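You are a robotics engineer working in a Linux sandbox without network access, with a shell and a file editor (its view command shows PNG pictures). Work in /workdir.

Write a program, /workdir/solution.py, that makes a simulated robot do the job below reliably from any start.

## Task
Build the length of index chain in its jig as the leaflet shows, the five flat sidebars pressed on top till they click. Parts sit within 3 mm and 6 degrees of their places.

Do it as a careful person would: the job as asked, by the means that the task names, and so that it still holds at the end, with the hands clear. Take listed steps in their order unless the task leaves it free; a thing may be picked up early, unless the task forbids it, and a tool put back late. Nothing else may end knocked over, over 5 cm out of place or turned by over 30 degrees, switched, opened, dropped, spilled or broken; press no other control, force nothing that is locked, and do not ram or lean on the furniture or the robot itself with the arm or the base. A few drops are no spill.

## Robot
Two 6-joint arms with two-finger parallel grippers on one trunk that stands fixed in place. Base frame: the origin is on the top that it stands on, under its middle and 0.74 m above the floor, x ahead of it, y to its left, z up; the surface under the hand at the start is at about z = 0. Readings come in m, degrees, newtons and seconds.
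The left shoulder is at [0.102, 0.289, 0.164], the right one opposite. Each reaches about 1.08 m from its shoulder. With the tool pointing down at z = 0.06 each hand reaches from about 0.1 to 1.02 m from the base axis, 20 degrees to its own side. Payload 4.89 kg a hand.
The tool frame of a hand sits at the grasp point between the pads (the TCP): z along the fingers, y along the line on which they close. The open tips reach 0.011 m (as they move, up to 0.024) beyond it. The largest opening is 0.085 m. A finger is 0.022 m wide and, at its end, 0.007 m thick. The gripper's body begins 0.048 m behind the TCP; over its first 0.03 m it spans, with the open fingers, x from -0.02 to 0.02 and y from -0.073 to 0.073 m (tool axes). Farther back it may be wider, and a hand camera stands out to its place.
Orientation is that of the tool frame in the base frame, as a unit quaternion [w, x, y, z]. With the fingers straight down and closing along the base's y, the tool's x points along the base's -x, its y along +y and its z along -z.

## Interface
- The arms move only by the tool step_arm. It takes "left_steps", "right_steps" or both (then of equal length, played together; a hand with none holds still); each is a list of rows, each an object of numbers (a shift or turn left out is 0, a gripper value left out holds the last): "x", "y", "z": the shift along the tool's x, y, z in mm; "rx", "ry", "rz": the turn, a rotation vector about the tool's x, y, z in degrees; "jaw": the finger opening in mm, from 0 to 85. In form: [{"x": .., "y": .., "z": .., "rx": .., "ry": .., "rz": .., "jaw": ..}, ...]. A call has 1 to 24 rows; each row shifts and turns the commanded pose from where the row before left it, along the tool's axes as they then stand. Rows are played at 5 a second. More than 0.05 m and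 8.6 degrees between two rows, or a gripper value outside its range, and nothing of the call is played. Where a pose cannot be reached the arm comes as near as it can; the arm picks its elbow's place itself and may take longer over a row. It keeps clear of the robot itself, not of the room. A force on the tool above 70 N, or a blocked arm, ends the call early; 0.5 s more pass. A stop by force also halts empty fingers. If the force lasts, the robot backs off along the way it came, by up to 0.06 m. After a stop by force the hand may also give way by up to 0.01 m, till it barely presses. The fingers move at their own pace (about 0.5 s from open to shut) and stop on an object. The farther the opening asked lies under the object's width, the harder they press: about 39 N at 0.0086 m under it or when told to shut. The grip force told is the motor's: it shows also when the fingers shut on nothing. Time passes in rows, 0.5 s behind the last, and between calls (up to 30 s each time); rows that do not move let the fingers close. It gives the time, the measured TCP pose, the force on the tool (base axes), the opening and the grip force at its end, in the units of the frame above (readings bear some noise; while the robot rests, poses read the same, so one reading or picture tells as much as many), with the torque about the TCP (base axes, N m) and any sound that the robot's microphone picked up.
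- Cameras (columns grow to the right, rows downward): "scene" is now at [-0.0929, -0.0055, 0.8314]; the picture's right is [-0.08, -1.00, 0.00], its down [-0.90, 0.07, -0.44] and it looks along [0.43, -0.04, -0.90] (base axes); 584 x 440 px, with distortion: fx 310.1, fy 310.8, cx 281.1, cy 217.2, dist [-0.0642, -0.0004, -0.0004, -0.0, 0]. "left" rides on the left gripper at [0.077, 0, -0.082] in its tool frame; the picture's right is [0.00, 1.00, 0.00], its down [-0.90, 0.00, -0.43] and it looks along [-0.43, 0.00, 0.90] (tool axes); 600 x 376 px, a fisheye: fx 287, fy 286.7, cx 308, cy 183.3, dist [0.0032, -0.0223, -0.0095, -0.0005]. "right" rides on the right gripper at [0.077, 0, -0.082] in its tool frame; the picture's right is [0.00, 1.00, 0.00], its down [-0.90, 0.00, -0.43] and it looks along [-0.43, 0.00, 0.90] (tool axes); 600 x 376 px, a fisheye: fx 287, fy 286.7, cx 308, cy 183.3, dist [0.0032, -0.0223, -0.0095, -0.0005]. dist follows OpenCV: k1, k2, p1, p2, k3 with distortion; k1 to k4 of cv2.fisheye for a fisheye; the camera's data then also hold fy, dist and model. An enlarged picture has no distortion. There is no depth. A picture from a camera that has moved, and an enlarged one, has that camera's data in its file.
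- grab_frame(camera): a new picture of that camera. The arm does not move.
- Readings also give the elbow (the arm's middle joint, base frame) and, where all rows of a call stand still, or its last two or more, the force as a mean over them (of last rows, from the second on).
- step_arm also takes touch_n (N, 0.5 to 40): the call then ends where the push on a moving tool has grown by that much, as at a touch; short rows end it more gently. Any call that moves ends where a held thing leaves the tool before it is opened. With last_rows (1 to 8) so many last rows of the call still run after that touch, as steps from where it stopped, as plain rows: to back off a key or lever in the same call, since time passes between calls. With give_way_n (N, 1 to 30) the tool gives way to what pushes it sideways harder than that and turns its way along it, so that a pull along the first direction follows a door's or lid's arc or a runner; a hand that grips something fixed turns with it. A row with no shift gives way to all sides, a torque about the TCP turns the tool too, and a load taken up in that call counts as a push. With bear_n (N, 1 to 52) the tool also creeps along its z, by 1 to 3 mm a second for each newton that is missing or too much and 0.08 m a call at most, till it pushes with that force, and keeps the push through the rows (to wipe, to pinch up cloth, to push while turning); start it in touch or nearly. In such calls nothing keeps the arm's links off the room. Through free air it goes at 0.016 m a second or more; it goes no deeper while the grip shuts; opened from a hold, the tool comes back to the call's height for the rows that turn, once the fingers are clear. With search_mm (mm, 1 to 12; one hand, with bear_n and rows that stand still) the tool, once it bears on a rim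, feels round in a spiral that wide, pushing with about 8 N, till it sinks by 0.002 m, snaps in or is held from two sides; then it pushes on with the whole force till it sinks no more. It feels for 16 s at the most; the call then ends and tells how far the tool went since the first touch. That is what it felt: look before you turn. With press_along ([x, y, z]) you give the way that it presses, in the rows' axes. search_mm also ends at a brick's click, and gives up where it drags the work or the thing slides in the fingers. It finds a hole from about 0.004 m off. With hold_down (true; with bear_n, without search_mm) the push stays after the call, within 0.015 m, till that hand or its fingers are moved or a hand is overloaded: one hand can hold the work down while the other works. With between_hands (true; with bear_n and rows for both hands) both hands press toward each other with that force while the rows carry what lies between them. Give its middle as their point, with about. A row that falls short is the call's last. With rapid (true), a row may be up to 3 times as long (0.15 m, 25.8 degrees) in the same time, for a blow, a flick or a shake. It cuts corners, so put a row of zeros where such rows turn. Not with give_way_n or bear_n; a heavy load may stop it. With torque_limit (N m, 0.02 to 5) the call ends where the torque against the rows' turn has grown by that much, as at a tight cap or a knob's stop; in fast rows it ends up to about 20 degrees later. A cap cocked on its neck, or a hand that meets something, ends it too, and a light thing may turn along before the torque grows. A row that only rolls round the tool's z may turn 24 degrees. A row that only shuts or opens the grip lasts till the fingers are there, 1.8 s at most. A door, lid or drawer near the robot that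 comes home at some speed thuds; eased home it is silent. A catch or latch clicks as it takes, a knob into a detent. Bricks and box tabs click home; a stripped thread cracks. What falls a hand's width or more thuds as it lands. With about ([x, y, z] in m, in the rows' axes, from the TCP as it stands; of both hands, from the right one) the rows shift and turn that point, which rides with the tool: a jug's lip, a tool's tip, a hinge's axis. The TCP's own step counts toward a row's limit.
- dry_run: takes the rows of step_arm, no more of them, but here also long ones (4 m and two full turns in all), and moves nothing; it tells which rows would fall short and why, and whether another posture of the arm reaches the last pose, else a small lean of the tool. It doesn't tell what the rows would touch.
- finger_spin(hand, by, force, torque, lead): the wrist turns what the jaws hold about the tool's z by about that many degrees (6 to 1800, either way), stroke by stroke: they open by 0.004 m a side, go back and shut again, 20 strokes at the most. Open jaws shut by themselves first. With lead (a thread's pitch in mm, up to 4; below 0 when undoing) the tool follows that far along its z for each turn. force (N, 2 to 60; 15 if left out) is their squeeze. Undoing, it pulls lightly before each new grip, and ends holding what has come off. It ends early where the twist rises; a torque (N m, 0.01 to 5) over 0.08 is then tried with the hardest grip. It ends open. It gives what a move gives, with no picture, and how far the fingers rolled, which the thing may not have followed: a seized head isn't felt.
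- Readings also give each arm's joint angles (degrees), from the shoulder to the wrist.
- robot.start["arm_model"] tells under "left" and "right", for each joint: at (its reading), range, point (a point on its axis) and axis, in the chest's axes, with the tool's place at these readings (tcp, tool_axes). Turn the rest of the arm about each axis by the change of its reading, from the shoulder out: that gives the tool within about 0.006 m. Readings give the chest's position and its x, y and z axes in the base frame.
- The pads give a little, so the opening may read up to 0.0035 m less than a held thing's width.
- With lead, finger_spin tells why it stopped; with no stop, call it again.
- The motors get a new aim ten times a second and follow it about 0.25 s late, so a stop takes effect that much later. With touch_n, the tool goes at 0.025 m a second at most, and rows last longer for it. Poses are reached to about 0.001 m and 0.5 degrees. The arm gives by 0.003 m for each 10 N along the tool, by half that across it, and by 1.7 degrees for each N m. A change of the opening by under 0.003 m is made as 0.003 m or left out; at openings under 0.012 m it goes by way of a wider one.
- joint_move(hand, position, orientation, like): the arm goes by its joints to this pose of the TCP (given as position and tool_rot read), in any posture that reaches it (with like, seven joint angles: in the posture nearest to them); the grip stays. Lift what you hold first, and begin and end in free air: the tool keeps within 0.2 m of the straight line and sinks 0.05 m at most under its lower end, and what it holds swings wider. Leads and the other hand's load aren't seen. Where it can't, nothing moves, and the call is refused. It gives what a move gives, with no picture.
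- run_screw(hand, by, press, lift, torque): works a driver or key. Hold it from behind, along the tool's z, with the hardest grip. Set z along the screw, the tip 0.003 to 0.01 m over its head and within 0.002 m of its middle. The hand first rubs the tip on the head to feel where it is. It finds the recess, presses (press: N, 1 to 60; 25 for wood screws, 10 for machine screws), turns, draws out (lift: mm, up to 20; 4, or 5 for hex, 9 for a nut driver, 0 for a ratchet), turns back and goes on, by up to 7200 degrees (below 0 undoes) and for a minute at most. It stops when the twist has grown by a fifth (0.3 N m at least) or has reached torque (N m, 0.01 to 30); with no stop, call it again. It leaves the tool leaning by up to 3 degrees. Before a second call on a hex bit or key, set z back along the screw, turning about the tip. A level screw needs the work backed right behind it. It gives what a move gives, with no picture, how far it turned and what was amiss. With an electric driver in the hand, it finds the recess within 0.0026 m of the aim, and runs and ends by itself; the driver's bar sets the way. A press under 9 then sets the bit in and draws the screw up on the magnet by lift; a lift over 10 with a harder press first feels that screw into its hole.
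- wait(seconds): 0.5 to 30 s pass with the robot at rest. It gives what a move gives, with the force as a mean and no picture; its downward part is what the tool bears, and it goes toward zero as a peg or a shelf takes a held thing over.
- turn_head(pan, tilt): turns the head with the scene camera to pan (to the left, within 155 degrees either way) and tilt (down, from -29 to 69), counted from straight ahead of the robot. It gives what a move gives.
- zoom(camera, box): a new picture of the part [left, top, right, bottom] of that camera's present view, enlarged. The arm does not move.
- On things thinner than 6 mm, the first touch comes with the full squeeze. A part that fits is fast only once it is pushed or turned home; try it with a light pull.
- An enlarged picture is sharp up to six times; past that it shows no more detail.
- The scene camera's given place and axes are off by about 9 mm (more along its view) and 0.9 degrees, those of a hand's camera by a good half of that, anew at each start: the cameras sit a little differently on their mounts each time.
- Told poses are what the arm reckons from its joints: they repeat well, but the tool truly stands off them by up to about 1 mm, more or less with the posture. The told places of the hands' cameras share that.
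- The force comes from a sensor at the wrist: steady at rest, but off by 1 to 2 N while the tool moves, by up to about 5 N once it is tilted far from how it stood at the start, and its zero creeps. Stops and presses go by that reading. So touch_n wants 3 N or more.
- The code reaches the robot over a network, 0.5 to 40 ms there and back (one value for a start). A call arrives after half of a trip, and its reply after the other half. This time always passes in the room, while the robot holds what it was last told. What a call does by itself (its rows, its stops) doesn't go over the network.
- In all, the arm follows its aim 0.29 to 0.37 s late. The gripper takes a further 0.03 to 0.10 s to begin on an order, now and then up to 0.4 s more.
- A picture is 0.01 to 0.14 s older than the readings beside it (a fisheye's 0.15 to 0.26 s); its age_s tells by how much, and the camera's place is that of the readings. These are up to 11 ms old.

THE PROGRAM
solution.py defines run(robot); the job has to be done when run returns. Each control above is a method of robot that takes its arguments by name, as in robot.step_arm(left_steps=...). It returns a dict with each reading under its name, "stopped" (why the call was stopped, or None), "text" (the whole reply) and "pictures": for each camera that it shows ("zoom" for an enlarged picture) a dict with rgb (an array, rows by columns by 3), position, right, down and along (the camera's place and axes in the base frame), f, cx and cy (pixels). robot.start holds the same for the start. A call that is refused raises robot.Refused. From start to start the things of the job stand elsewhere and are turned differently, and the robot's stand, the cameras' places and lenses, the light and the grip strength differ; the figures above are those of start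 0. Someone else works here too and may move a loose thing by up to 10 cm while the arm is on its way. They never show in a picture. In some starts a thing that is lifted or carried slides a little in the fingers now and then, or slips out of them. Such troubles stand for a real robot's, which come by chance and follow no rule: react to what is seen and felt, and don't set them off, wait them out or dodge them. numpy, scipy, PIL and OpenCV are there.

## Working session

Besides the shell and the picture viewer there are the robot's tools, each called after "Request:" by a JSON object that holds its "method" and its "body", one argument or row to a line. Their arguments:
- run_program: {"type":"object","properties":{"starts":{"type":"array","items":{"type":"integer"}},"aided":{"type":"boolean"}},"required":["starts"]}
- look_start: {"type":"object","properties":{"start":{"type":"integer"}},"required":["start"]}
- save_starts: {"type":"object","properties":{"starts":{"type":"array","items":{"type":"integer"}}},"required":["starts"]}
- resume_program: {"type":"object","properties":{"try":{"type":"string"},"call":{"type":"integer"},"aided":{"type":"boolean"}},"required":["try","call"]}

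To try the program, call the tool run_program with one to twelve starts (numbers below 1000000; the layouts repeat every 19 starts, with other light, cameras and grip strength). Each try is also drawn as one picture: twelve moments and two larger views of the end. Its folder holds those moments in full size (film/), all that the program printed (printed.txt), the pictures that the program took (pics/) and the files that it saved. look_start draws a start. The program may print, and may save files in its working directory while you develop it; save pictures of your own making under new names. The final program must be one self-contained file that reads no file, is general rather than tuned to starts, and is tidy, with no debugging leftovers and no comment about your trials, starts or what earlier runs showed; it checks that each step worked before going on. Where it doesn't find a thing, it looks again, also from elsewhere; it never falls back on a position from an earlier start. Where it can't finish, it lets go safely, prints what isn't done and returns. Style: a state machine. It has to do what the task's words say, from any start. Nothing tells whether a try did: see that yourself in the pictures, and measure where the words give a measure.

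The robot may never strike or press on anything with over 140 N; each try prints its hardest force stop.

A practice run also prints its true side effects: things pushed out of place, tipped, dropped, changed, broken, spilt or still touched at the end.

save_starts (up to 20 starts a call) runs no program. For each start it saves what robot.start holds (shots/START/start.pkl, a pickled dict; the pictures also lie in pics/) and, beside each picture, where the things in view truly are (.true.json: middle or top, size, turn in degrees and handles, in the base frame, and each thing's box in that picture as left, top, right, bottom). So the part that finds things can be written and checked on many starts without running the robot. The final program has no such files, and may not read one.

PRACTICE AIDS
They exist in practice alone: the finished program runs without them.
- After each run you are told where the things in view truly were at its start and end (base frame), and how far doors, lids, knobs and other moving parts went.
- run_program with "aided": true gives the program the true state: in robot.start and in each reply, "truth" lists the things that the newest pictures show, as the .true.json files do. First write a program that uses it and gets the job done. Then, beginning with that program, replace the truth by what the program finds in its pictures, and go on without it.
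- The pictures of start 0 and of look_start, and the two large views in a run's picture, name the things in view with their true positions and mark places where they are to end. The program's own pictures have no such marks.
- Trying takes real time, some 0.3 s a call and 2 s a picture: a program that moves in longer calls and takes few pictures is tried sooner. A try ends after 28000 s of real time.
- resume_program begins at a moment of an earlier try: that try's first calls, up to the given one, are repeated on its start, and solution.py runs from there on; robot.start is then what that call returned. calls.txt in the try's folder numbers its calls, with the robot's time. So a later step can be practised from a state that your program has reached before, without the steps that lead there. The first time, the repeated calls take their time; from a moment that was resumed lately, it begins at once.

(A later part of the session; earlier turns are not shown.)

View /workdir/tmp/lay.png

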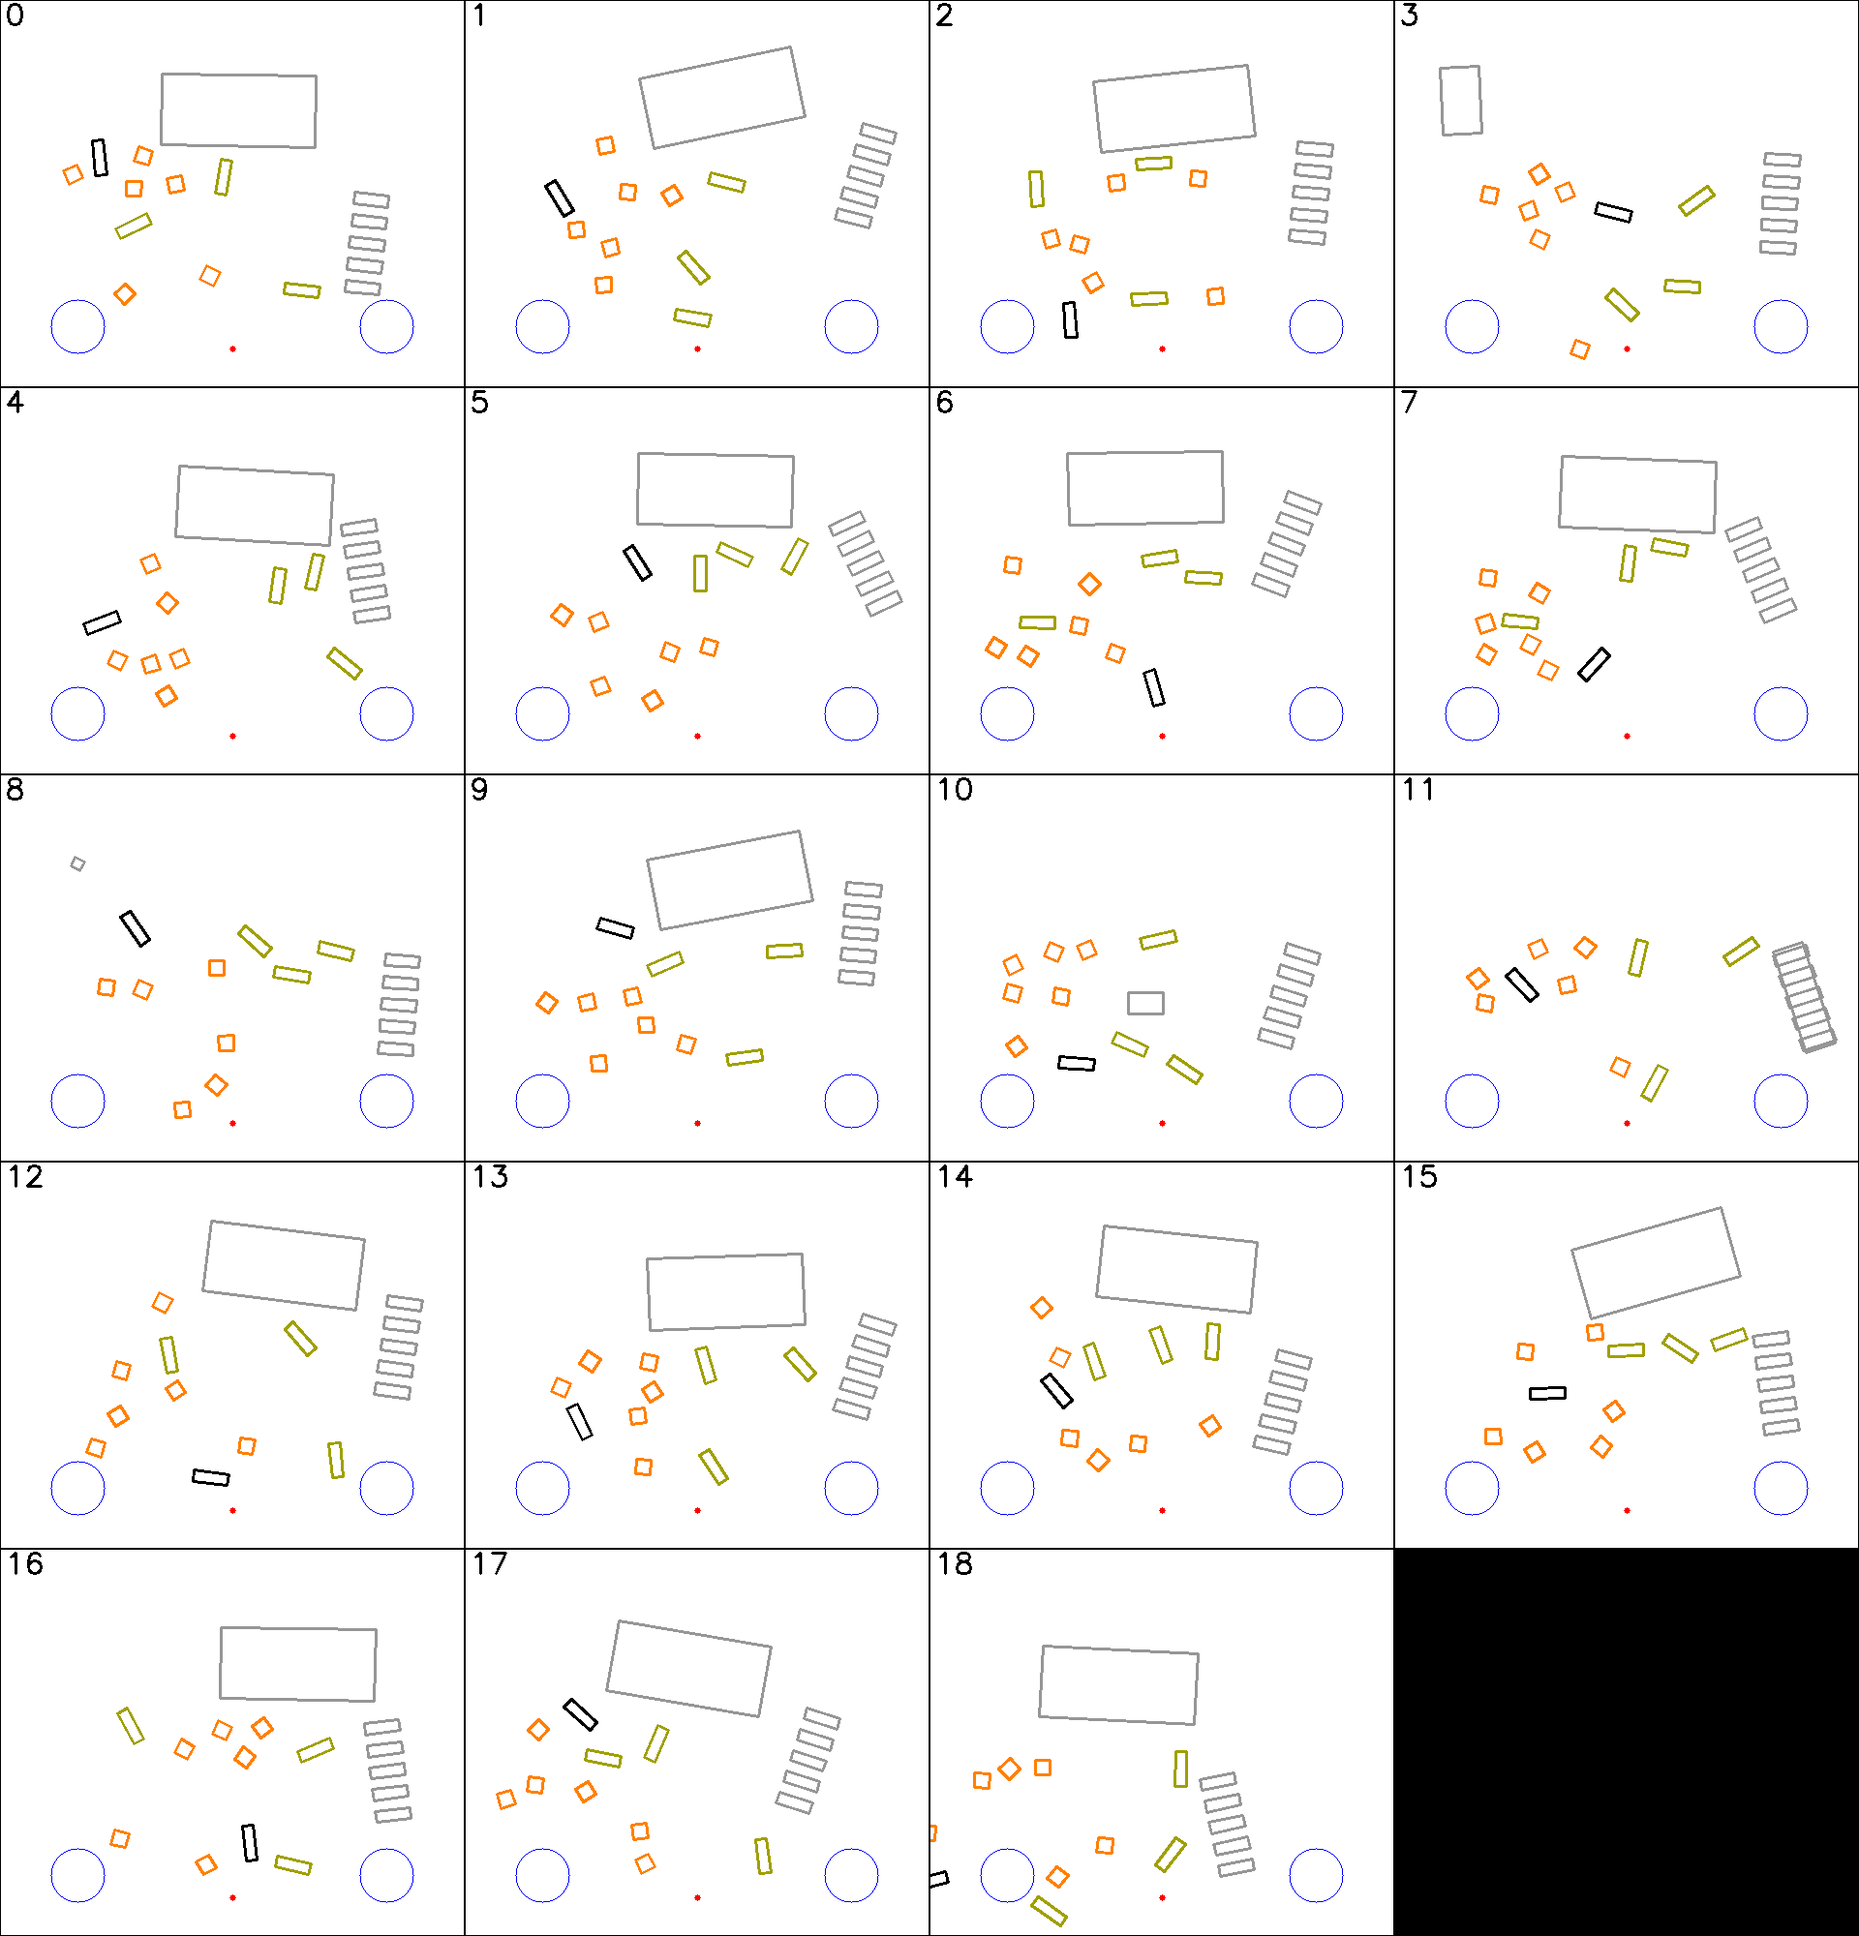

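```bash
mkdir -p /workdir/dev; cd /workdir; cat > dev/base0.py <<'E'
import pickle, time
import numpy as np, cv2
from scipy.spatial.transform import Rotation as Rot

def quat2R(q): return Rot.from_quat([q[1],q[2],q[3],q[0]]).as_matrix()
def down(yaw):
    a=np.radians(yaw)
    return Rot.from_rotvec([0,0,a]).as_matrix()@np.diag([-1.,1,-1])
class R:
    def __init__(s,robot):
        s.r=robot; s.last=robot.start; s.log=[]
    def pose(s,h): return np.array(s.last[h+'_position']),quat2R(s.last[h+'_tool_rot'])
    def rows(s,h,p,Rm,step=0.04,ang=8,jaw=None,start=None):
        p0,R0=start or s.pose(h)
        rv=Rot.from_matrix(R0.T@Rm).as_rotvec()
        n=int(max(1,np.ceil(np.linalg.norm(p-p0)/step),np.ceil(np.degrees(np.linalg.norm(rv))/ang)))
        out=[];Rc=R0
        for i in range(n):
            d=Rc.T@(p-p0)/n*1000; r=np.degrees(rv)/n
            row=dict(x=d[0],y=d[1],z=d[2],rx=r[0],ry=r[1],rz=r[2])
            if jaw is not None: row['jaw']=jaw
            out.append({k:float(v) for k,v in row.items()}); Rc=Rc@Rot.from_rotvec(rv/n).as_matrix()
        return out
    def step(s,h,rows,**k):
        s.last=s.r.step_arm(**{h+'_steps':rows},**k); return s.last
    def move(s,h,p,Rm,**k):
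        p=np.array(p,float)
        rows=s.rows(h,p,Rm,**k)
        while rows:
            s.step(h,rows[:24]); rows=rows[24:]
        pm,Rr=s.pose(h)
        print('move',h,np.round(p,4),'err',np.round((pm-p)*1000,2),np.round(np.degrees(Rot.from_matrix(Rr@Rm.T).as_rotvec()),2),s.last['stopped'],s.last['time_s'],s.last[h+'_joint angles'],list(s.last.get('pictures',{})))
    def keep(s,name,rep):
        s.log.append((name,rep)); return rep
    def save(s): pickle.dump(s.log,open('log.pkl','wb'))
E
cat dev/base0.py > solution.py; cat >> solution.py <<'E'
def run(robot):
    r=R(robot)
    try:
        r.move('right',[0.40,-0.25,0.25],down(0))
        print(r.last['text'])
        z=r.keep('leaf',robot.zoom(camera='scene',box=[180,45,340,165])); print(z['text']); print({k:(v.shape if k=='rgb' else v) for k,v in z['pictures']['zoom'].items()})
        r.keep('leaf1',robot.zoom(camera='scene',box=[180,50,260,115]))
        r.keep('leaf2',robot.zoom(camera='scene',box=[255,45,335,110]))
        r.keep('jig',robot.zoom(camera='scene',box=[200,160,345,260]))
        r.move('right',[0.34,0.0,0.16],down(0))
        g=r.keep('j0',robot.grab_frame(camera='right')); print(g['text'])
        z=r.keep('j0z',robot.zoom(camera='right',box=[150,0,450,188])); print({k:(v.shape if k=='rgb' else v) for k,v in z['pictures']['zoom'].items()})
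        r.move('right',[0.34,-0.09,0.08],down(0))
        r.keep('j1',robot.grab_frame(camera='right'))
        r.keep('j1z',robot.zoom(camera='right',box=[150,40,450,228]))
        r.move('right',[0.34,0.04,0.08],down(0))
        r.keep('j2',robot.grab_frame(camera='right'))
        r.keep('j2z',robot.zoom(camera='right',box=[150,40,450,228]))
        r.move('right',[0.44,0.02,0.08],down(0))
        r.keep('b',robot.grab_frame(camera='right'))
        r.keep('bz',robot.zoom(camera='right',box=[150,40,450,228]))
        r.move('right',[0.33,-0.2,0.15],down(0))
        r.move('right',[0.33,-0.36,0.08],down(0))
        r.keep('k',robot.grab_frame(camera='right'))
        r.keep('kz',robot.zoom(camera='right',box=[150,40,450,228]))
        r.move('left',[0.5,0.36,0.10],down(0))
        r.keep('p',robot.grab_frame(camera='left'))
        r.keep('pz',robot.zoom(camera='left',box=[150,40,450,228]))
    finally:
        r.save()
E
```

```text
(no output)
```

Request:
{"method": "run_program", "body": {
  "starts": [0],
  "aided": true
}}

```text
start 0: the program ran to its end; ended at 15 s after 24 calls; force stops 0; side effects: none; picture: runs/003_start0/film.png
truly, at the start (base frame, m): pin link middle [0.518, 0.361, 0.022], turned 5.0 degrees; bushed sidebar middle [0.332, 0.269, 0.014], turned 116.0 degrees; chain roller middle [0.148, 0.292, 0.009], turned 134.0 degrees; chain roller middle [0.473, 0.433, 0.009], turned -155.0 degrees; bushed sidebar middle [0.466, 0.023, 0.014], turned -10.0 degrees; chain roller middle [0.434, 0.268, 0.009], turned 88.0 degrees; chain roller middle [0.197, 0.061, 0.009], turned 153.0 degrees; bushed sidebar middle [0.158, -0.189, 0.014], turned 83.0 degrees; chain roller middle [0.446, 0.154, 0.009], turned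 -82.0 degrees; chain roller middle [0.523, 0.241, 0.009], turned 73.0 degrees; inner sidebar middle [0.165, -0.354, 0.016], turned -96.0 degrees; inner sidebar middle [0.225, -0.36, 0.016], turned -96.0 degrees; inner sidebar middle [0.284, -0.366, 0.016], turned -96.0 degrees; outer sidebar middle [0.344, -0.372, 0.016], turned -96.0 degrees; outer sidebar middle [0.404, -0.378, 0.016], turned -96.0 degrees; chain leaflet middle [0.647, -0.017, 0.133], turned -91.0 degrees
truly, at the end (base frame, m): pin link middle [0.518, 0.361, 0.022], turned 5.0 degrees; bushed sidebar middle [0.332, 0.269, 0.014], turned 116.0 degrees; chain roller middle [0.473, 0.433, 0.009], turned -155.0 degrees; bushed sidebar middle [0.466, 0.023, 0.014], turned -10.0 degrees; chain roller middle [0.434, 0.268, 0.009], turned 88.0 degrees; chain roller middle [0.197, 0.061, 0.009], turned 153.0 degrees; bushed sidebar middle [0.158, -0.189, 0.014], turned 83.0 degrees; chain roller middle [0.446, 0.154, 0.009], turned -82.0 degrees; chain roller middle [0.523, 0.241, 0.009], turned 73.0 degrees; inner sidebar middle [0.165, -0.354, 0.016], turned -96.0 degrees; inner sidebar middle [0.225, -0.36, 0.016], turned -96.0 degrees; inner sidebar middle [0.284, -0.366, 0.016], turned -96.0 degrees; outer sidebar middle [0.344, -0.372, 0.016], turned -96.0 degrees; outer sidebar middle [0.404, -0.378, 0.016], turned -96.0 degrees; sidebar rest middle [0.284, -0.366, 0.007], turned -96.0 degrees; parts bin middle [0.724, 0.37, 0.038], turned -94.0 degrees
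move right [ 0.4  -0.25  0.25] err [-0.2 -0.1  0.6] [ 0.23 -0.11 -0.11] None 2.1 [5.8, -17.7, 0.0, 119.0, 101.3, 89.8, 5.9] []
time_s: 2.1
left_position: [0.5578, 0.438, 0.2612]
left_tool_rot: [0.0, 0.0, 1.0, 0.0]
left_ft_force: [0.1, 0.3, 0.0]
left_ft_torque: [-0.04, 0.0, 0.0]
left_opening: 0.0852
left_grasp_force: 0.2
left_joint angles: [-17.7, -0.4, 0.0, 103.0, 102.6, 90.0, -17.7]
left_elbow: [0.0599, 0.413, 0.589]
right_position: [0.3998, -0.2501, 0.2506]
right_tool_rot: [0.001, 0.001, 1.0, 0.002]
right_ft_force: [-0.2, 0.5, 0.8]
right_ft_torque: [-0.08, -0.03, -0.03]
right_opening: 0.0852
right_grasp_force: 0.0
right_joint angles: [5.8, -17.7, 0.0, 119.0, 101.3, 89.8, 5.9]
right_elbow: [-0.0698, -0.426, 0.5691]
right joints allow a turn about the tool's z of: [170.0, -180.0]
chest position: [-0.0, 0.0002, 0.1642]
chest axes: [[1.0, -0.0001, 0.0], [0.0001, 1.0, 0.0], [0.0, 0.0, 1.0]]
head pan, tilt: [-4.6, 64.2]
3.56 times; it has an f, cx and cy of its own
{'position': array([-0.093 , -0.0055,  0.8314]), 'right': array([-0.0809, -0.9967,  0.    ]), 'down': array([-0.8971,  0.0728, -0.4359]), 'along': array([ 0.4344, -0.0353, -0.9   ]), 'f': 1102.9, 'cx': 369.6, 'cy': 628.1, 'age_s': 0.106, 'rgb': (443, 584, 3)}
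move right [0.34 0.   0.16] err [-1.  -0.2 -1.2] [-0.34  0.    0.34] None 4.4 [41.1, 5.7, 0.0, 112.6, 118.0, 90.3, 40.7] []
taken
{'position': array([0.2625, 0.0007, 0.2393]), 'right': array([-0.0082,  1.    , -0.0068]), 'down': array([0.9022, 0.0103, 0.4313]), 'along': array([ 0.4313, -0.0026, -0.9022]), 'f': 427.7, 'cx': 320.8, 'cy': 482.4, 'age_s': 0.177, 'rgb': (600, 600, 3)}
move right [ 0.34 -0.09  0.08] err [-0.2 -0.2  0.2] [0.11 0.23 0.  ] None 5.8 [31.5, 3.2, 0.0, 129.5, 132.6, 89.8, 31.5] []
move right [0.34 0.04 0.08] err [ 0.6  0.4 -0.5] [-0.23  0.23  0.  ] None 7.3 [44.2, 16.5, 0.0, 113.0, 129.2, 90.0, 44.3] []
move right [0.44 0.02 0.08] err [-0.1 -1.1  0.7] [-0.11 -0.11  0.  ] None 8.7 [35.8, 21.1, 0.0, 106.2, 127.4, 90.2, 35.9] []
move right [ 0.33 -0.2   0.15] err [-0.9  0.3 -1.7] [ 0.57 -0.46  0.  ] None 10.9 [16.3, -17.9, 0.0, 135.1, 117.7, 89.5, 16.3] []
move right [ 0.33 -0.36  0.08] err [-0.6 -0.1  0.2] [-0.23  0.23  0.  ] None 12.6 [-16.3, -24.5, 0.0, 150.1, 125.5, 90.3, -16.3] []
move left [0.5  0.36 0.1 ] err [-0.7  0.3  0. ] [0.11 0.   0.  ] None 14.4 [-9.8, 2.4, 0.0, 126.5, 129.0, 90.1, -9.8] []
```

```bash
cd /workdir; ls -R runs/003_start0; cat runs/003_start0/calls.txt | cut -c1-200
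```

```text
runs/003_start0:
calls.txt
film
film.png
log.pkl
pics
printed.txt
solution.py

runs/003_start0/film:
00_0s.png
01_0s.png
02_6s.png
03_6s.png
04_6s.png
05_6s.png
06_11s.png
07_11s.png
08_11s.png
09_11s.png
10_15s.png
11_15s.png

runs/003_start0/pics:
000_left.json
000_left.png
000_right.json
000_right.png
000_scene.json
000_scene.png
002_zoom.json
002_zoom.png
003_zoom.json
003_zoom.png
004_zoom.json
004_zoom.png
005_zoom.json
005_zoom.png
007_right.json
007_right.png
008_zoom.json
008_zoom.png
011_right.json
011_right.png
012_zoom.json
012_zoom.png
014_right.json
014_right.png
015_zoom.json
015_zoom.png
017_right.json
017_right.png
018_zoom.json
018_zoom.png
022_right.json
022_right.png
023_zoom.json
023_zoom.png
025_left.json
025_left.png
026_zoom.json
026_zoom.png
1 2.1 s step_arm
2 2.2 s zoom
3 2.2 s zoom
4 2.2 s zoom
5 2.3 s zoom
6 4.4 s step_arm
7 4.4 s grab_frame
8 4.5 s zoom
9 5.8 s step_arm
10 5.8 s grab_frame
11 5.8 s zoom
12 7.3 s step_arm
13 7.4 s grab_frame
14 7.4 s zoom
15 8.7 s step_arm
16 8.8 s grab_frame
17 8.8 s zoom
18 10.9 s step_arm
19 12.6 s step_arm
20 12.7 s grab_frame
21 12.7 s zoom
22 14.4 s step_arm
23 14.5 s grab_frame
24 14.5 s zoom
```

```bash
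cd /workdir; cat > dev/mont.py <<'E'
import sys, numpy as np
from PIL import Image
def mont(files,out,cols=3,scale=1.0):
    ims=[Image.open(f).convert('RGB') if isinstance(f,str) else Image.fromarray(f) for f in files]
    ims=[i.resize((int(i.width*scale),int(i.height*scale)),Image.LANCZOS) if scale!=1 else i for i in ims]
    w=max(i.width for i in ims);h=max(i.height for i in ims)
    rows=-(-len(ims)//cols)
    M=Image.new('RGB',(w*cols,h*rows))
    for k,i in enumerate(ims): M.paste(i,(k%cols*w,k//cols*h))
    M.save(out)
if __name__=='__main__':
    mont(sys.argv[4:],sys.argv[1],int(sys.argv[2]),float(sys.argv[3]))
E
cd runs/003_start0/pics; python3 ../../../dev/mont.py /workdir/tmp/a.png 2 1.5 00[2-5]_zoom.png; python3 ../../../dev/mont.py /workdir/tmp/b.png 3 1 008_zoom.png 012_zoom.png 015_zoom.png 018_zoom.png 023_zoom.png 026_zoom.png;  python3 ../../../dev/mont.py /workdir/tmp/c.png 3 1 007_right.png 011_right.png 014_right.png 017_right.png 022_right.png 025_left.png
```

```text
(no output)
```

View /workdir/tmp/a.png

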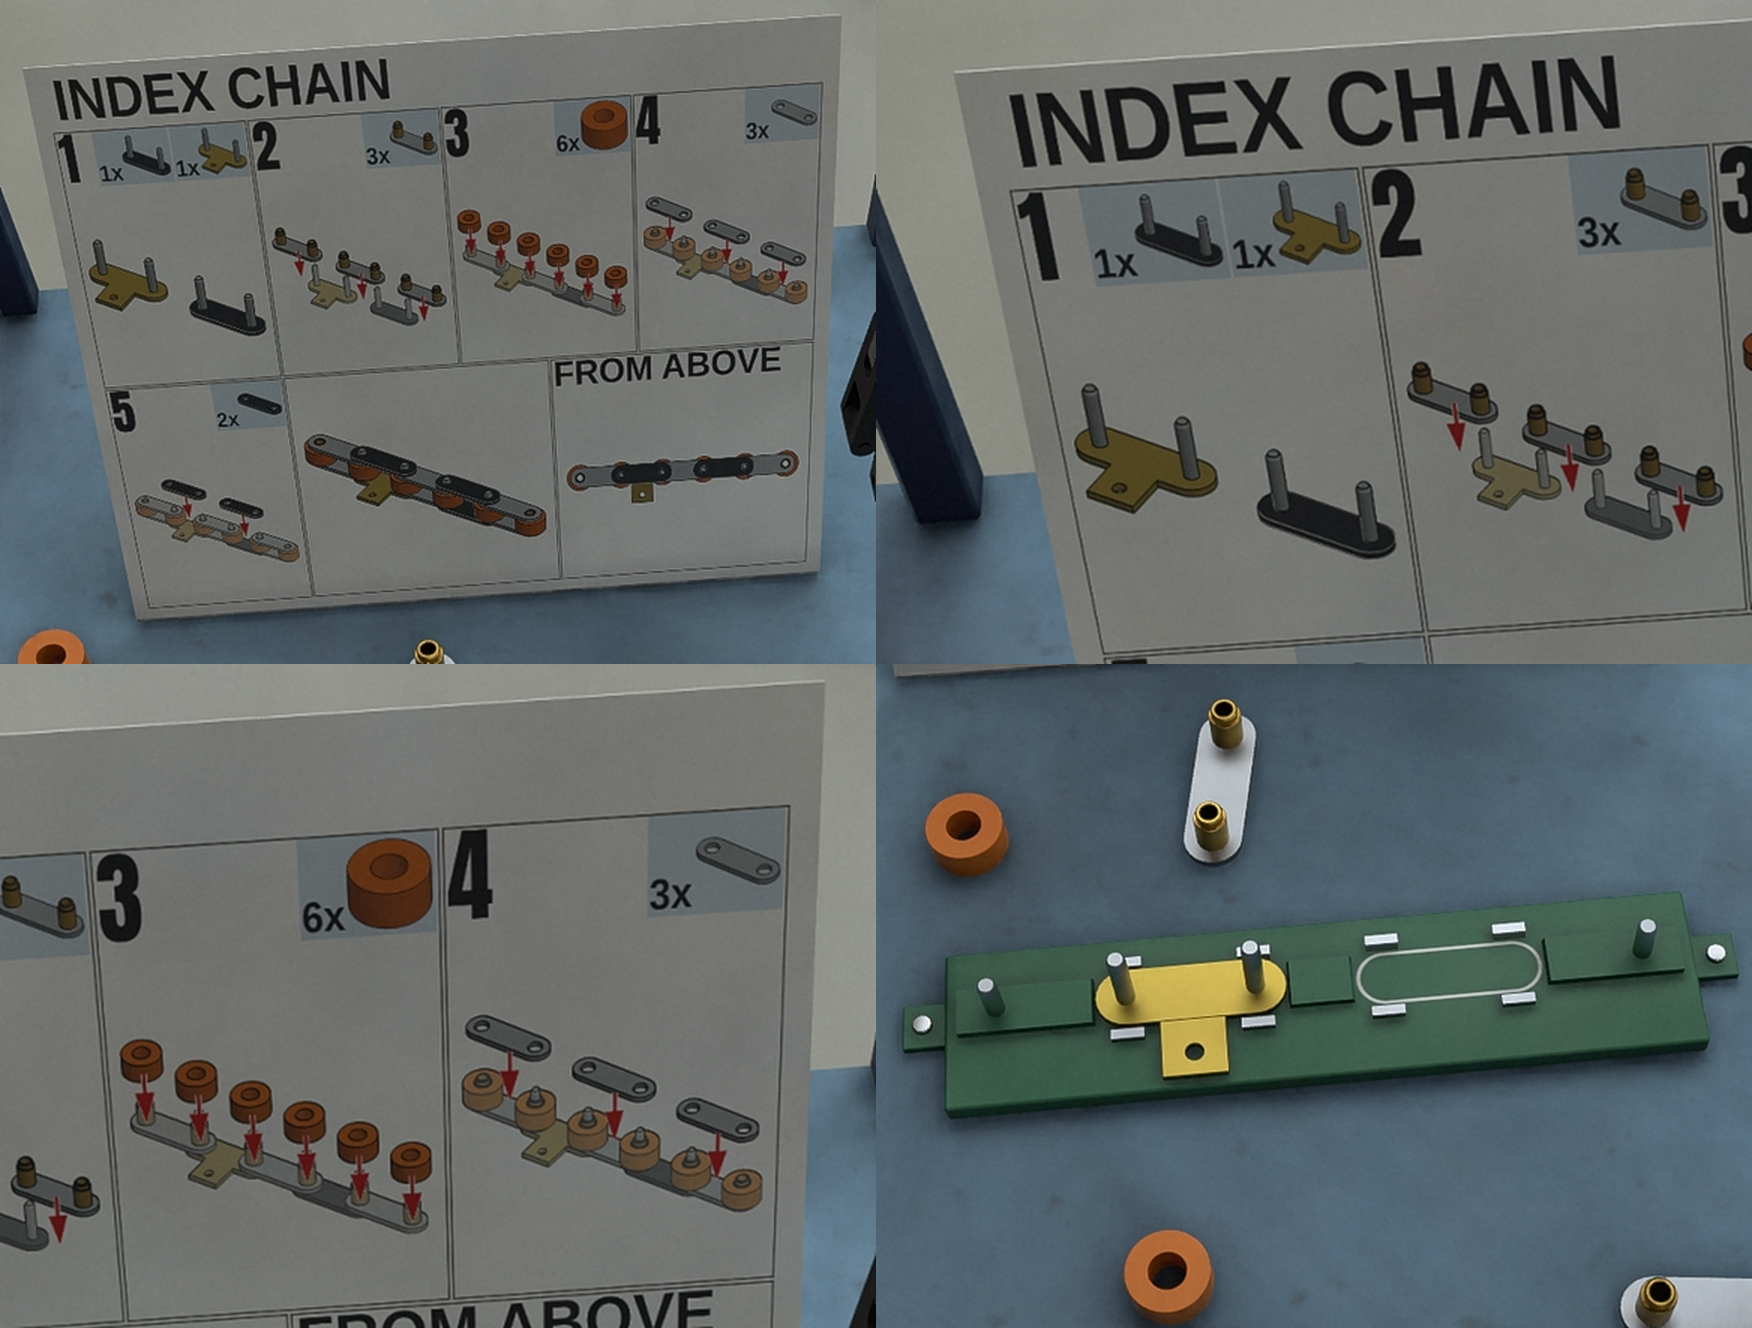

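View /workdir/tmp/b.png

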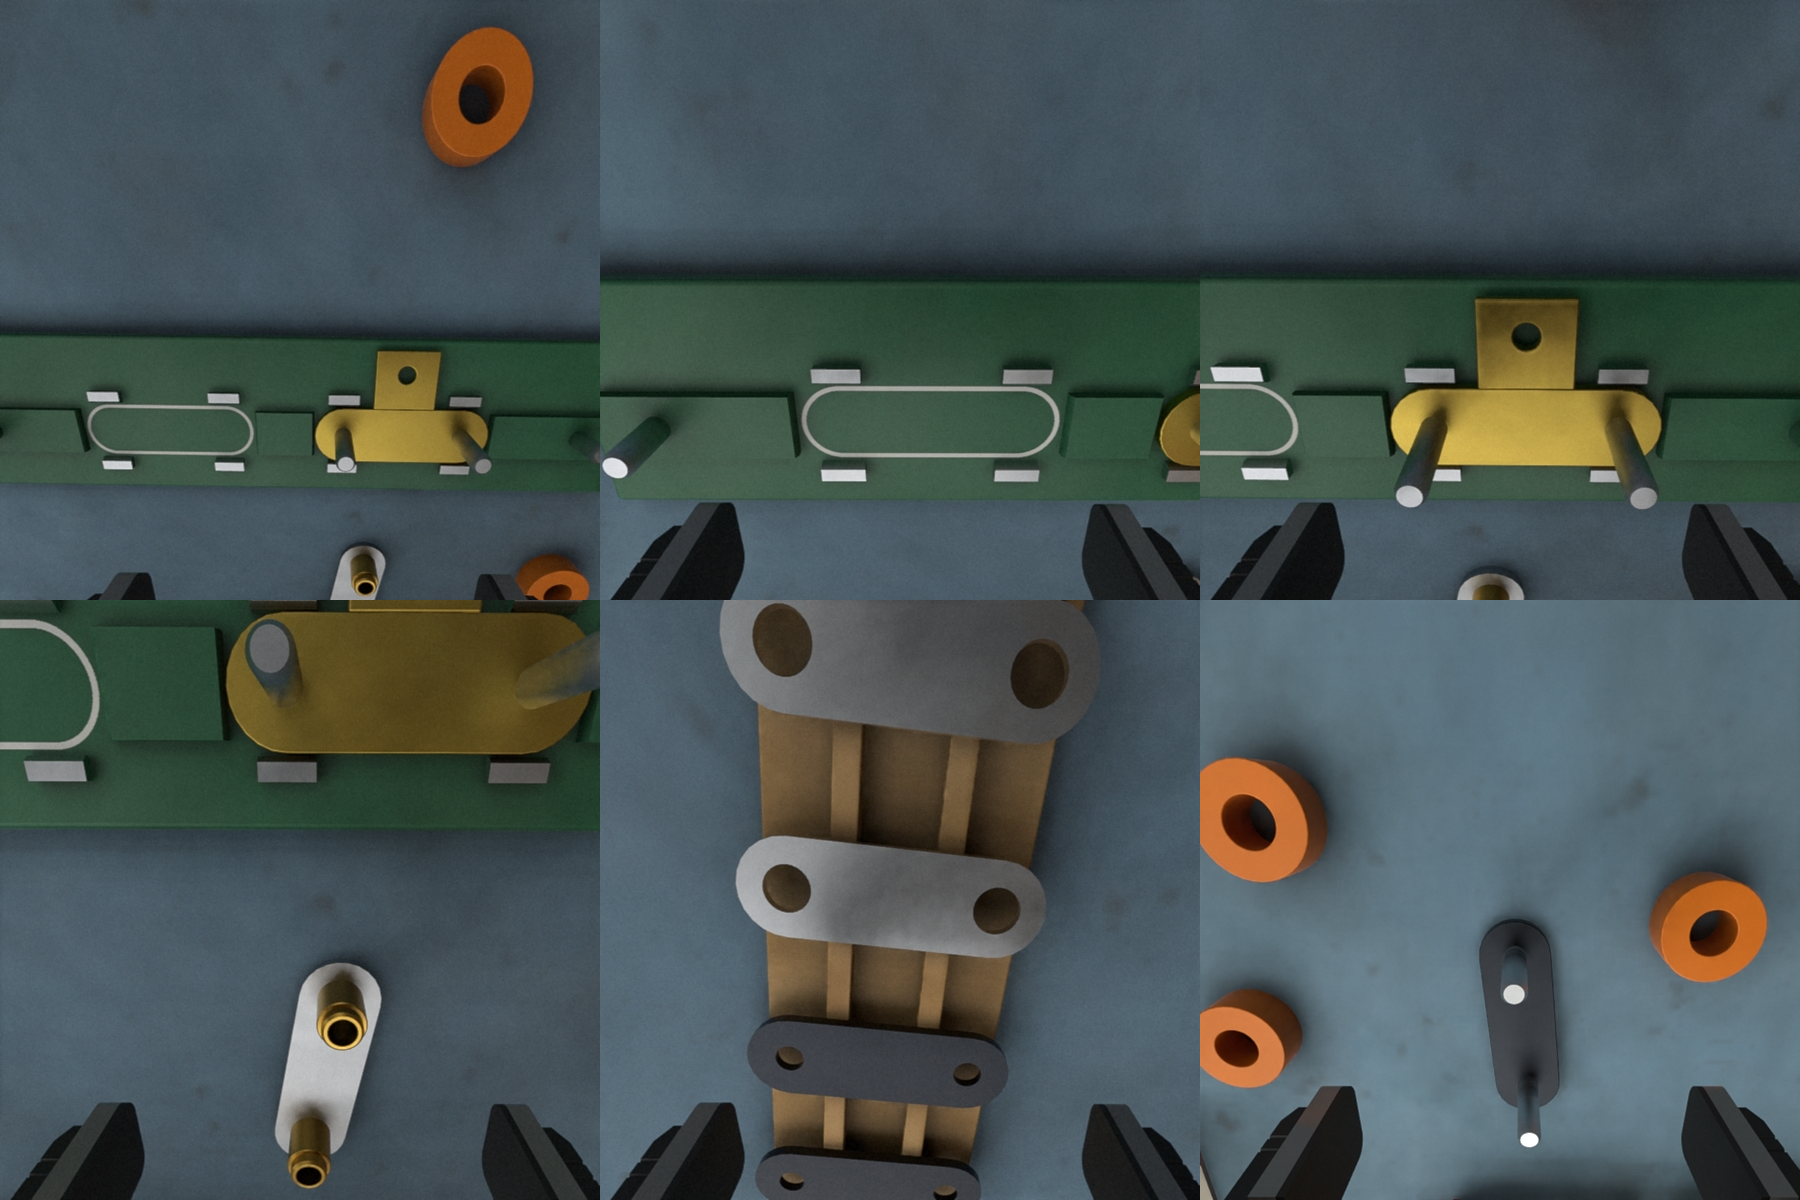

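View /workdir/tmp/c.png

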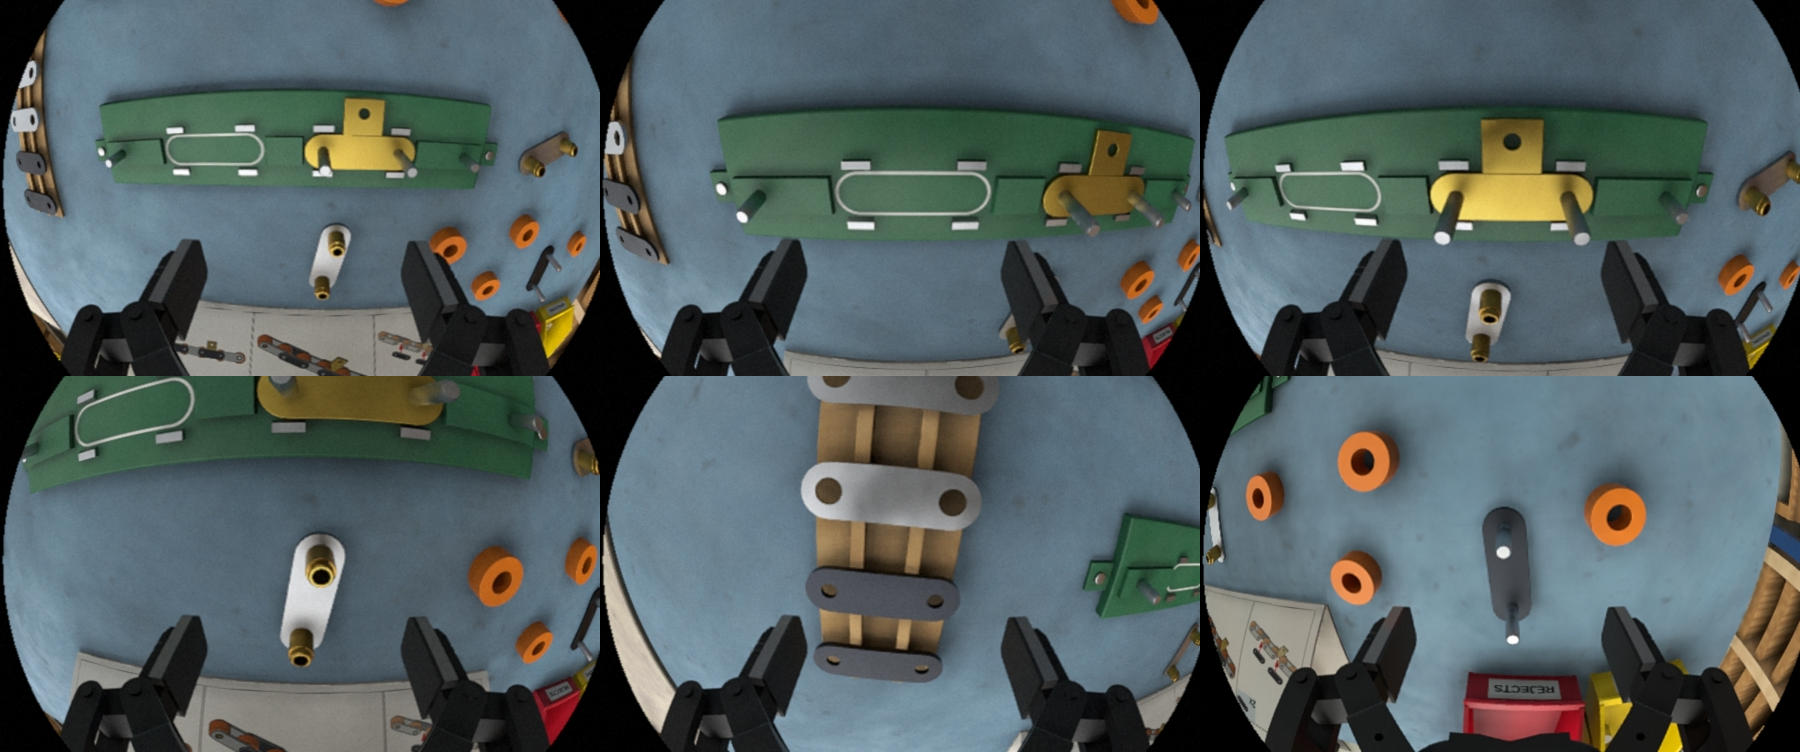

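View /workdir/runs/003_start0/film.png

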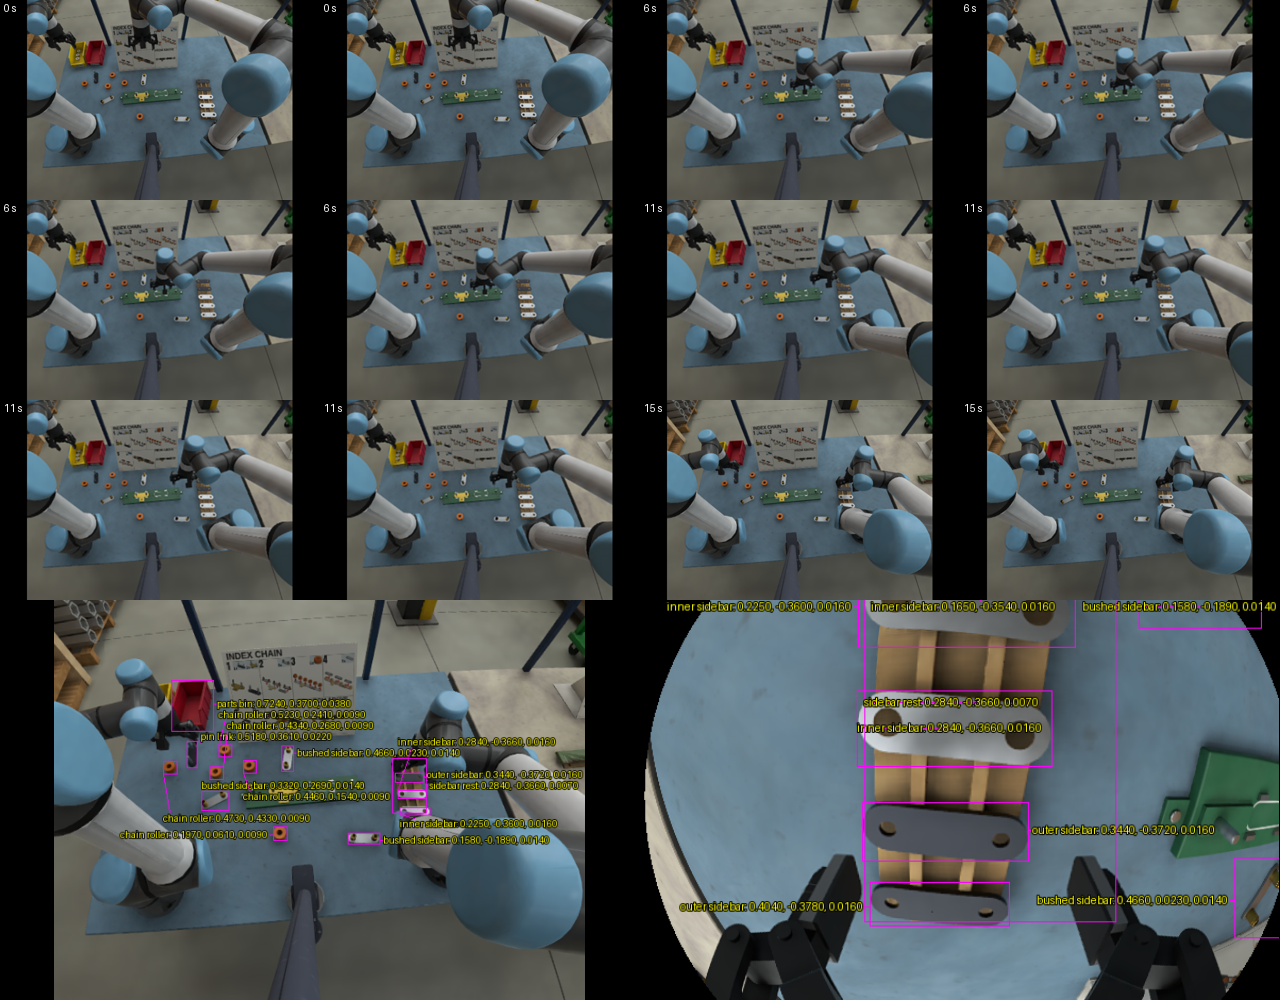

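```bash
cd /workdir; cat dev/base0.py > solution.py; cat >> solution.py <<'E'
def look_R(d,upx):
    z=np.array(d,float);z/=np.linalg.norm(z);x=np.array(upx,float);x-=z*(x@z);x/=np.linalg.norm(x)
    return np.column_stack([x,np.cross(z,x),z])
def run(robot):
    r=R(robot)
    try:
        h='right'
        for tgt in [(0.15,0.29,0.03),(-0.04,0.31,0.03),(0.0,0.13,0.03),(0.08,0.01,0.03),(0.16,-0.35,0.03),(0.47,0.5,0.03)]:
            p0,R0=r.pose(h); d=R0.T@(np.array(tgt)-p0)*1000
            t=time.time(); z=robot.dry_run(right_steps=[dict(x=d[0],y=d[1],z=d[2])]); print(tgt,{k:v for k,v in z.items()},time.time()-t)
        r.move(h,[0.45,-0.25,0.10],down(0))
        for i in range(3):
            r.last=robot.wait(seconds=0.5); print('wait',r.last[h+'_position'],r.last[h+'_tool_rot'],r.last[h+'_ft_force'])
        for i in range(3):
            r.step(h,[dict()]); print('zero',r.last[h+'_position'],r.last[h+'_tool_rot'])
        for d in [0.2,0.2,0.2,0.2,0.2,-0.2,-0.2,-0.2,-0.2,-0.2,1,1,-1,-1]:
            r.step(h,[dict(x=d)]); print('x',d,r.last[h+'_position'],r.last[h+'_tool_rot'])
        for d in [0.3,0.3,0.3,-0.3,-0.3,-0.3]:
            r.step(h,[dict(y=d)]); print('y',d,r.last[h+'_position'],r.last[h+'_tool_rot'])
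        for d in [0.3,0.3,0.3,-0.3,-0.3,-0.3]:
            r.step(h,[dict(rz=d)]); print('rz',d,r.last[h+'_position'],r.last[h+'_tool_rot'])
        for i in range(4): r.move(h,[0.45,-0.22,0.06],down(0))
        for jaw in [85,60,45,40,30,20,0]:
            r.move(h,[0.45,-0.22,0.035],down(0),jaw=jaw)
            r.step(h,[dict(jaw=jaw)])
            r.step(h,[dict(z=1.5)]*24,touch_n=4)
            print('touch',jaw,r.last[h+'_opening'],r.last[h+'_position'],r.last[h+'_ft_force'],r.last['stopped'])
            r.last=robot.wait(seconds=0.5); print('   wait',r.last[h+'_position'],r.last[h+'_ft_force'])
        r.move(h,[0.45,-0.22,0.2],down(0),jaw=85)
        r.move('left',[0.4,0.2,0.12],down(0))
        r.move(h,[0.4,-0.2,0.2],look_R([0,1,0],[0,0,1]))
        r.keep('a',robot.grab_frame(camera=h))
        r.keep('a',robot.zoom(camera=h,box=[200,0,400,200]))
        r.move('left',[0.4,0.2,0.12],down(90),jaw=45)
        r.keep('a',robot.zoom(camera=h,box=[200,0,400,200]))
        r.move(h,[0.35,-0.15,0.25],look_R([-1,0.6,0],[0,0,1]))
        r.keep('a',robot.grab_frame(camera=h))
        r.move(h,[0.35,-0.15,0.25],look_R([-1,0.6,0.5],[0,0,1]))
        r.keep('a',robot.grab_frame(camera=h))
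    finally:
        r.save()
E
```

```text
(no output)
```

Request:
{"method": "run_program", "body": {
  "starts": [0],
  "aided": true
}}

```text
start 0: the program ran to its end; ended at 93 s after 82 calls; force stops 0; side effects: none; picture: runs/004_start0/film.png
truly, at the start (base frame, m): pin link middle [0.518, 0.361, 0.022], turned 5.0 degrees; bushed sidebar middle [0.332, 0.269, 0.014], turned 116.0 degrees; chain roller middle [0.148, 0.292, 0.009], turned 134.0 degrees; chain roller middle [0.473, 0.433, 0.009], turned -155.0 degrees; bushed sidebar middle [0.466, 0.023, 0.014], turned -10.0 degrees; chain roller middle [0.434, 0.268, 0.009], turned 88.0 degrees; chain roller middle [0.197, 0.061, 0.009], turned 153.0 degrees; bushed sidebar middle [0.158, -0.189, 0.014], turned 83.0 degrees; chain roller middle [0.446, 0.154, 0.009], turned -82.0 degrees; chain roller middle [0.523, 0.241, 0.009], turned 73.0 degrees; inner sidebar middle [0.165, -0.354, 0.016], turned -96.0 degrees; inner sidebar middle [0.225, -0.36, 0.016], turned -96.0 degrees; inner sidebar middle [0.284, -0.366, 0.016], turned -96.0 degrees; outer sidebar middle [0.344, -0.372, 0.016], turned -96.0 degrees; outer sidebar middle [0.404, -0.378, 0.016], turned -96.0 degrees; chain leaflet middle [0.647, -0.017, 0.133], turned -91.0 degrees
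truly, at the end (base frame, m): pin link middle [0.518, 0.361, 0.022], turned 5.0 degrees; bushed sidebar middle [0.332, 0.269, 0.014], turned 116.0 degrees; chain roller middle [0.148, 0.292, 0.009], turned 134.0 degrees; chain roller middle [0.473, 0.433, 0.009], turned -155.0 degrees; bushed sidebar middle [0.466, 0.023, 0.014], turned -10.0 degrees; chain roller middle [0.434, 0.268, 0.009], turned 88.0 degrees; chain roller middle [0.197, 0.061, 0.009], turned 153.0 degrees; bushed sidebar middle [0.158, -0.189, 0.014], turned 83.0 degrees; chain roller middle [0.446, 0.154, 0.009], turned -82.0 degrees; chain roller middle [0.523, 0.241, 0.009], turned 73.0 degrees; inner sidebar middle [0.225, -0.36, 0.016], turned -96.0 degrees; inner sidebar middle [0.284, -0.366, 0.016], turned -96.0 degrees; outer sidebar middle [0.344, -0.372, 0.016], turned -96.0 degrees; outer sidebar middle [0.404, -0.378, 0.016], turned -96.0 degrees; drive link middle [0.325, 0.043, 0.034], turned -90.0 degrees; chain leaflet middle [0.647, -0.017, 0.133], turned -91.0 degrees
he tool changed by as much as was asked; the commanded pose now lies on the row's line, as far along as the tool got
   wait [0.4499, -0.22, 0.0217] [0.5, 0.3, 0.9]
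move right [ 0.45  -0.22   0.035] err [ 0.4  0.3 -0.4] [ 0.   -0.11  0.23] None 56.7 [9.3, 9.8, 0.0, 131.6, 141.4, 90.0, 9.0] []
touch 40 0.0399 [0.4499, -0.2199, 0.0224] [0.3, 0.8, 1.3] stopped in row 11 (right hand): the force on the tool changed by as much as was asked; the commanded pose now lies on the row's line, as far along as the tool got
   wait [0.4499, -0.2199, 0.0224] [0.1, 0.3, 0.7]
move right [ 0.45  -0.22   0.035] err [ 0.3 -0.7 -0.4] [ 0.11  0.34 -0.23] None 62.9 [9.2, 9.8, 0.0, 131.4, 140.9, 89.8, 9.4] []
touch 30 0.0299 [0.4504, -0.2206, 0.0234] [0.2, 0.0, 1.7] stopped in row 10 (right hand): the force on the tool changed by as much as was asked; the commanded pose now lies on the row's line, as far along as the tool got
   wait [0.4504, -0.2206, 0.0234] [0.3, 0.2, 1.1]
move right [ 0.45  -0.22   0.035] err [0.2 0.3 0. ] [ 0.   -0.23 -0.23] None 68.3 [9.4, 9.7, 0.0, 131.6, 141.6, 90.1, 9.6] []
touch 20 0.0201 [0.45, -0.2199, 0.0241] [0.2, 0.2, 0.5] stopped in row 10 (right hand): the force on the tool changed by as much as was asked; the commanded pose now lies on the row's line, as far along as the tool got
   wait [0.45, -0.2199, 0.0241] [0.3, 0.1, 0.5]
move right [ 0.45  -0.22   0.035] err [-0.3  0.  -0.1] [0.   0.34 0.34] None 73.6 [9.3, 9.8, 0.0, 131.4, 140.9, 89.9, 9.0] []
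touch 0 0.0 [0.4502, -0.2197, 0.0238] [-0.1, 0.1, 1.3] stopped in row 10 (right hand): the force on the tool changed by as much as was asked; the commanded pose now lies on the row's line, as far along as the tool got
   wait [0.4502, -0.2197, 0.0238] [-0.1, 0.2, 1.1]
move right [ 0.45 -0.22  0.2 ] err [-1.7 -0.4 -0.3] [ 0.   -0.23 -0.23] None 79.7 [9.3, -6.8, 0.0, 118.4, 112.0, 90.0, 9.5] []
move left [0.4  0.2  0.12] err [-0.4 -0.4  0. ] [0.23 0.   0.  ] None 82.0 [13.7, -5.2, 0.0, 130.3, 125.1, 90.2, 13.7] []
move right [ 0.4 -0.2  0.2] err [ 0.3 -0.2  0.4] [0.06 0.06 0.06] None 85.9 [-26.8, 6.3, 0.0, 130.6, 46.7, 27.0, -0.1] []
move left [0.4  0.2  0.12] err [-0.1 -0.2 -0.1] [0.   0.16 0.  ] None 89.1 [13.6, -5.1, 0.0, 130.2, 125.0, 90.0, 103.6] []
move right [ 0.35 -0.15  0.25] err [-0.6  0.  -0.4] [ 0.    0.   -0.21] None 91.5 [1.2, 23.1, 0.0, 98.6, 31.6, 57.7, -0.1] []
move right [ 0.35 -0.15  0.25] err [ 0.9 -0.6  0.6] [-0.05 -0.08 -0.18] None 92.9 [2.4, 35.3, 0.0, 97.5, 15.7, 59.5, -14.6] []
```

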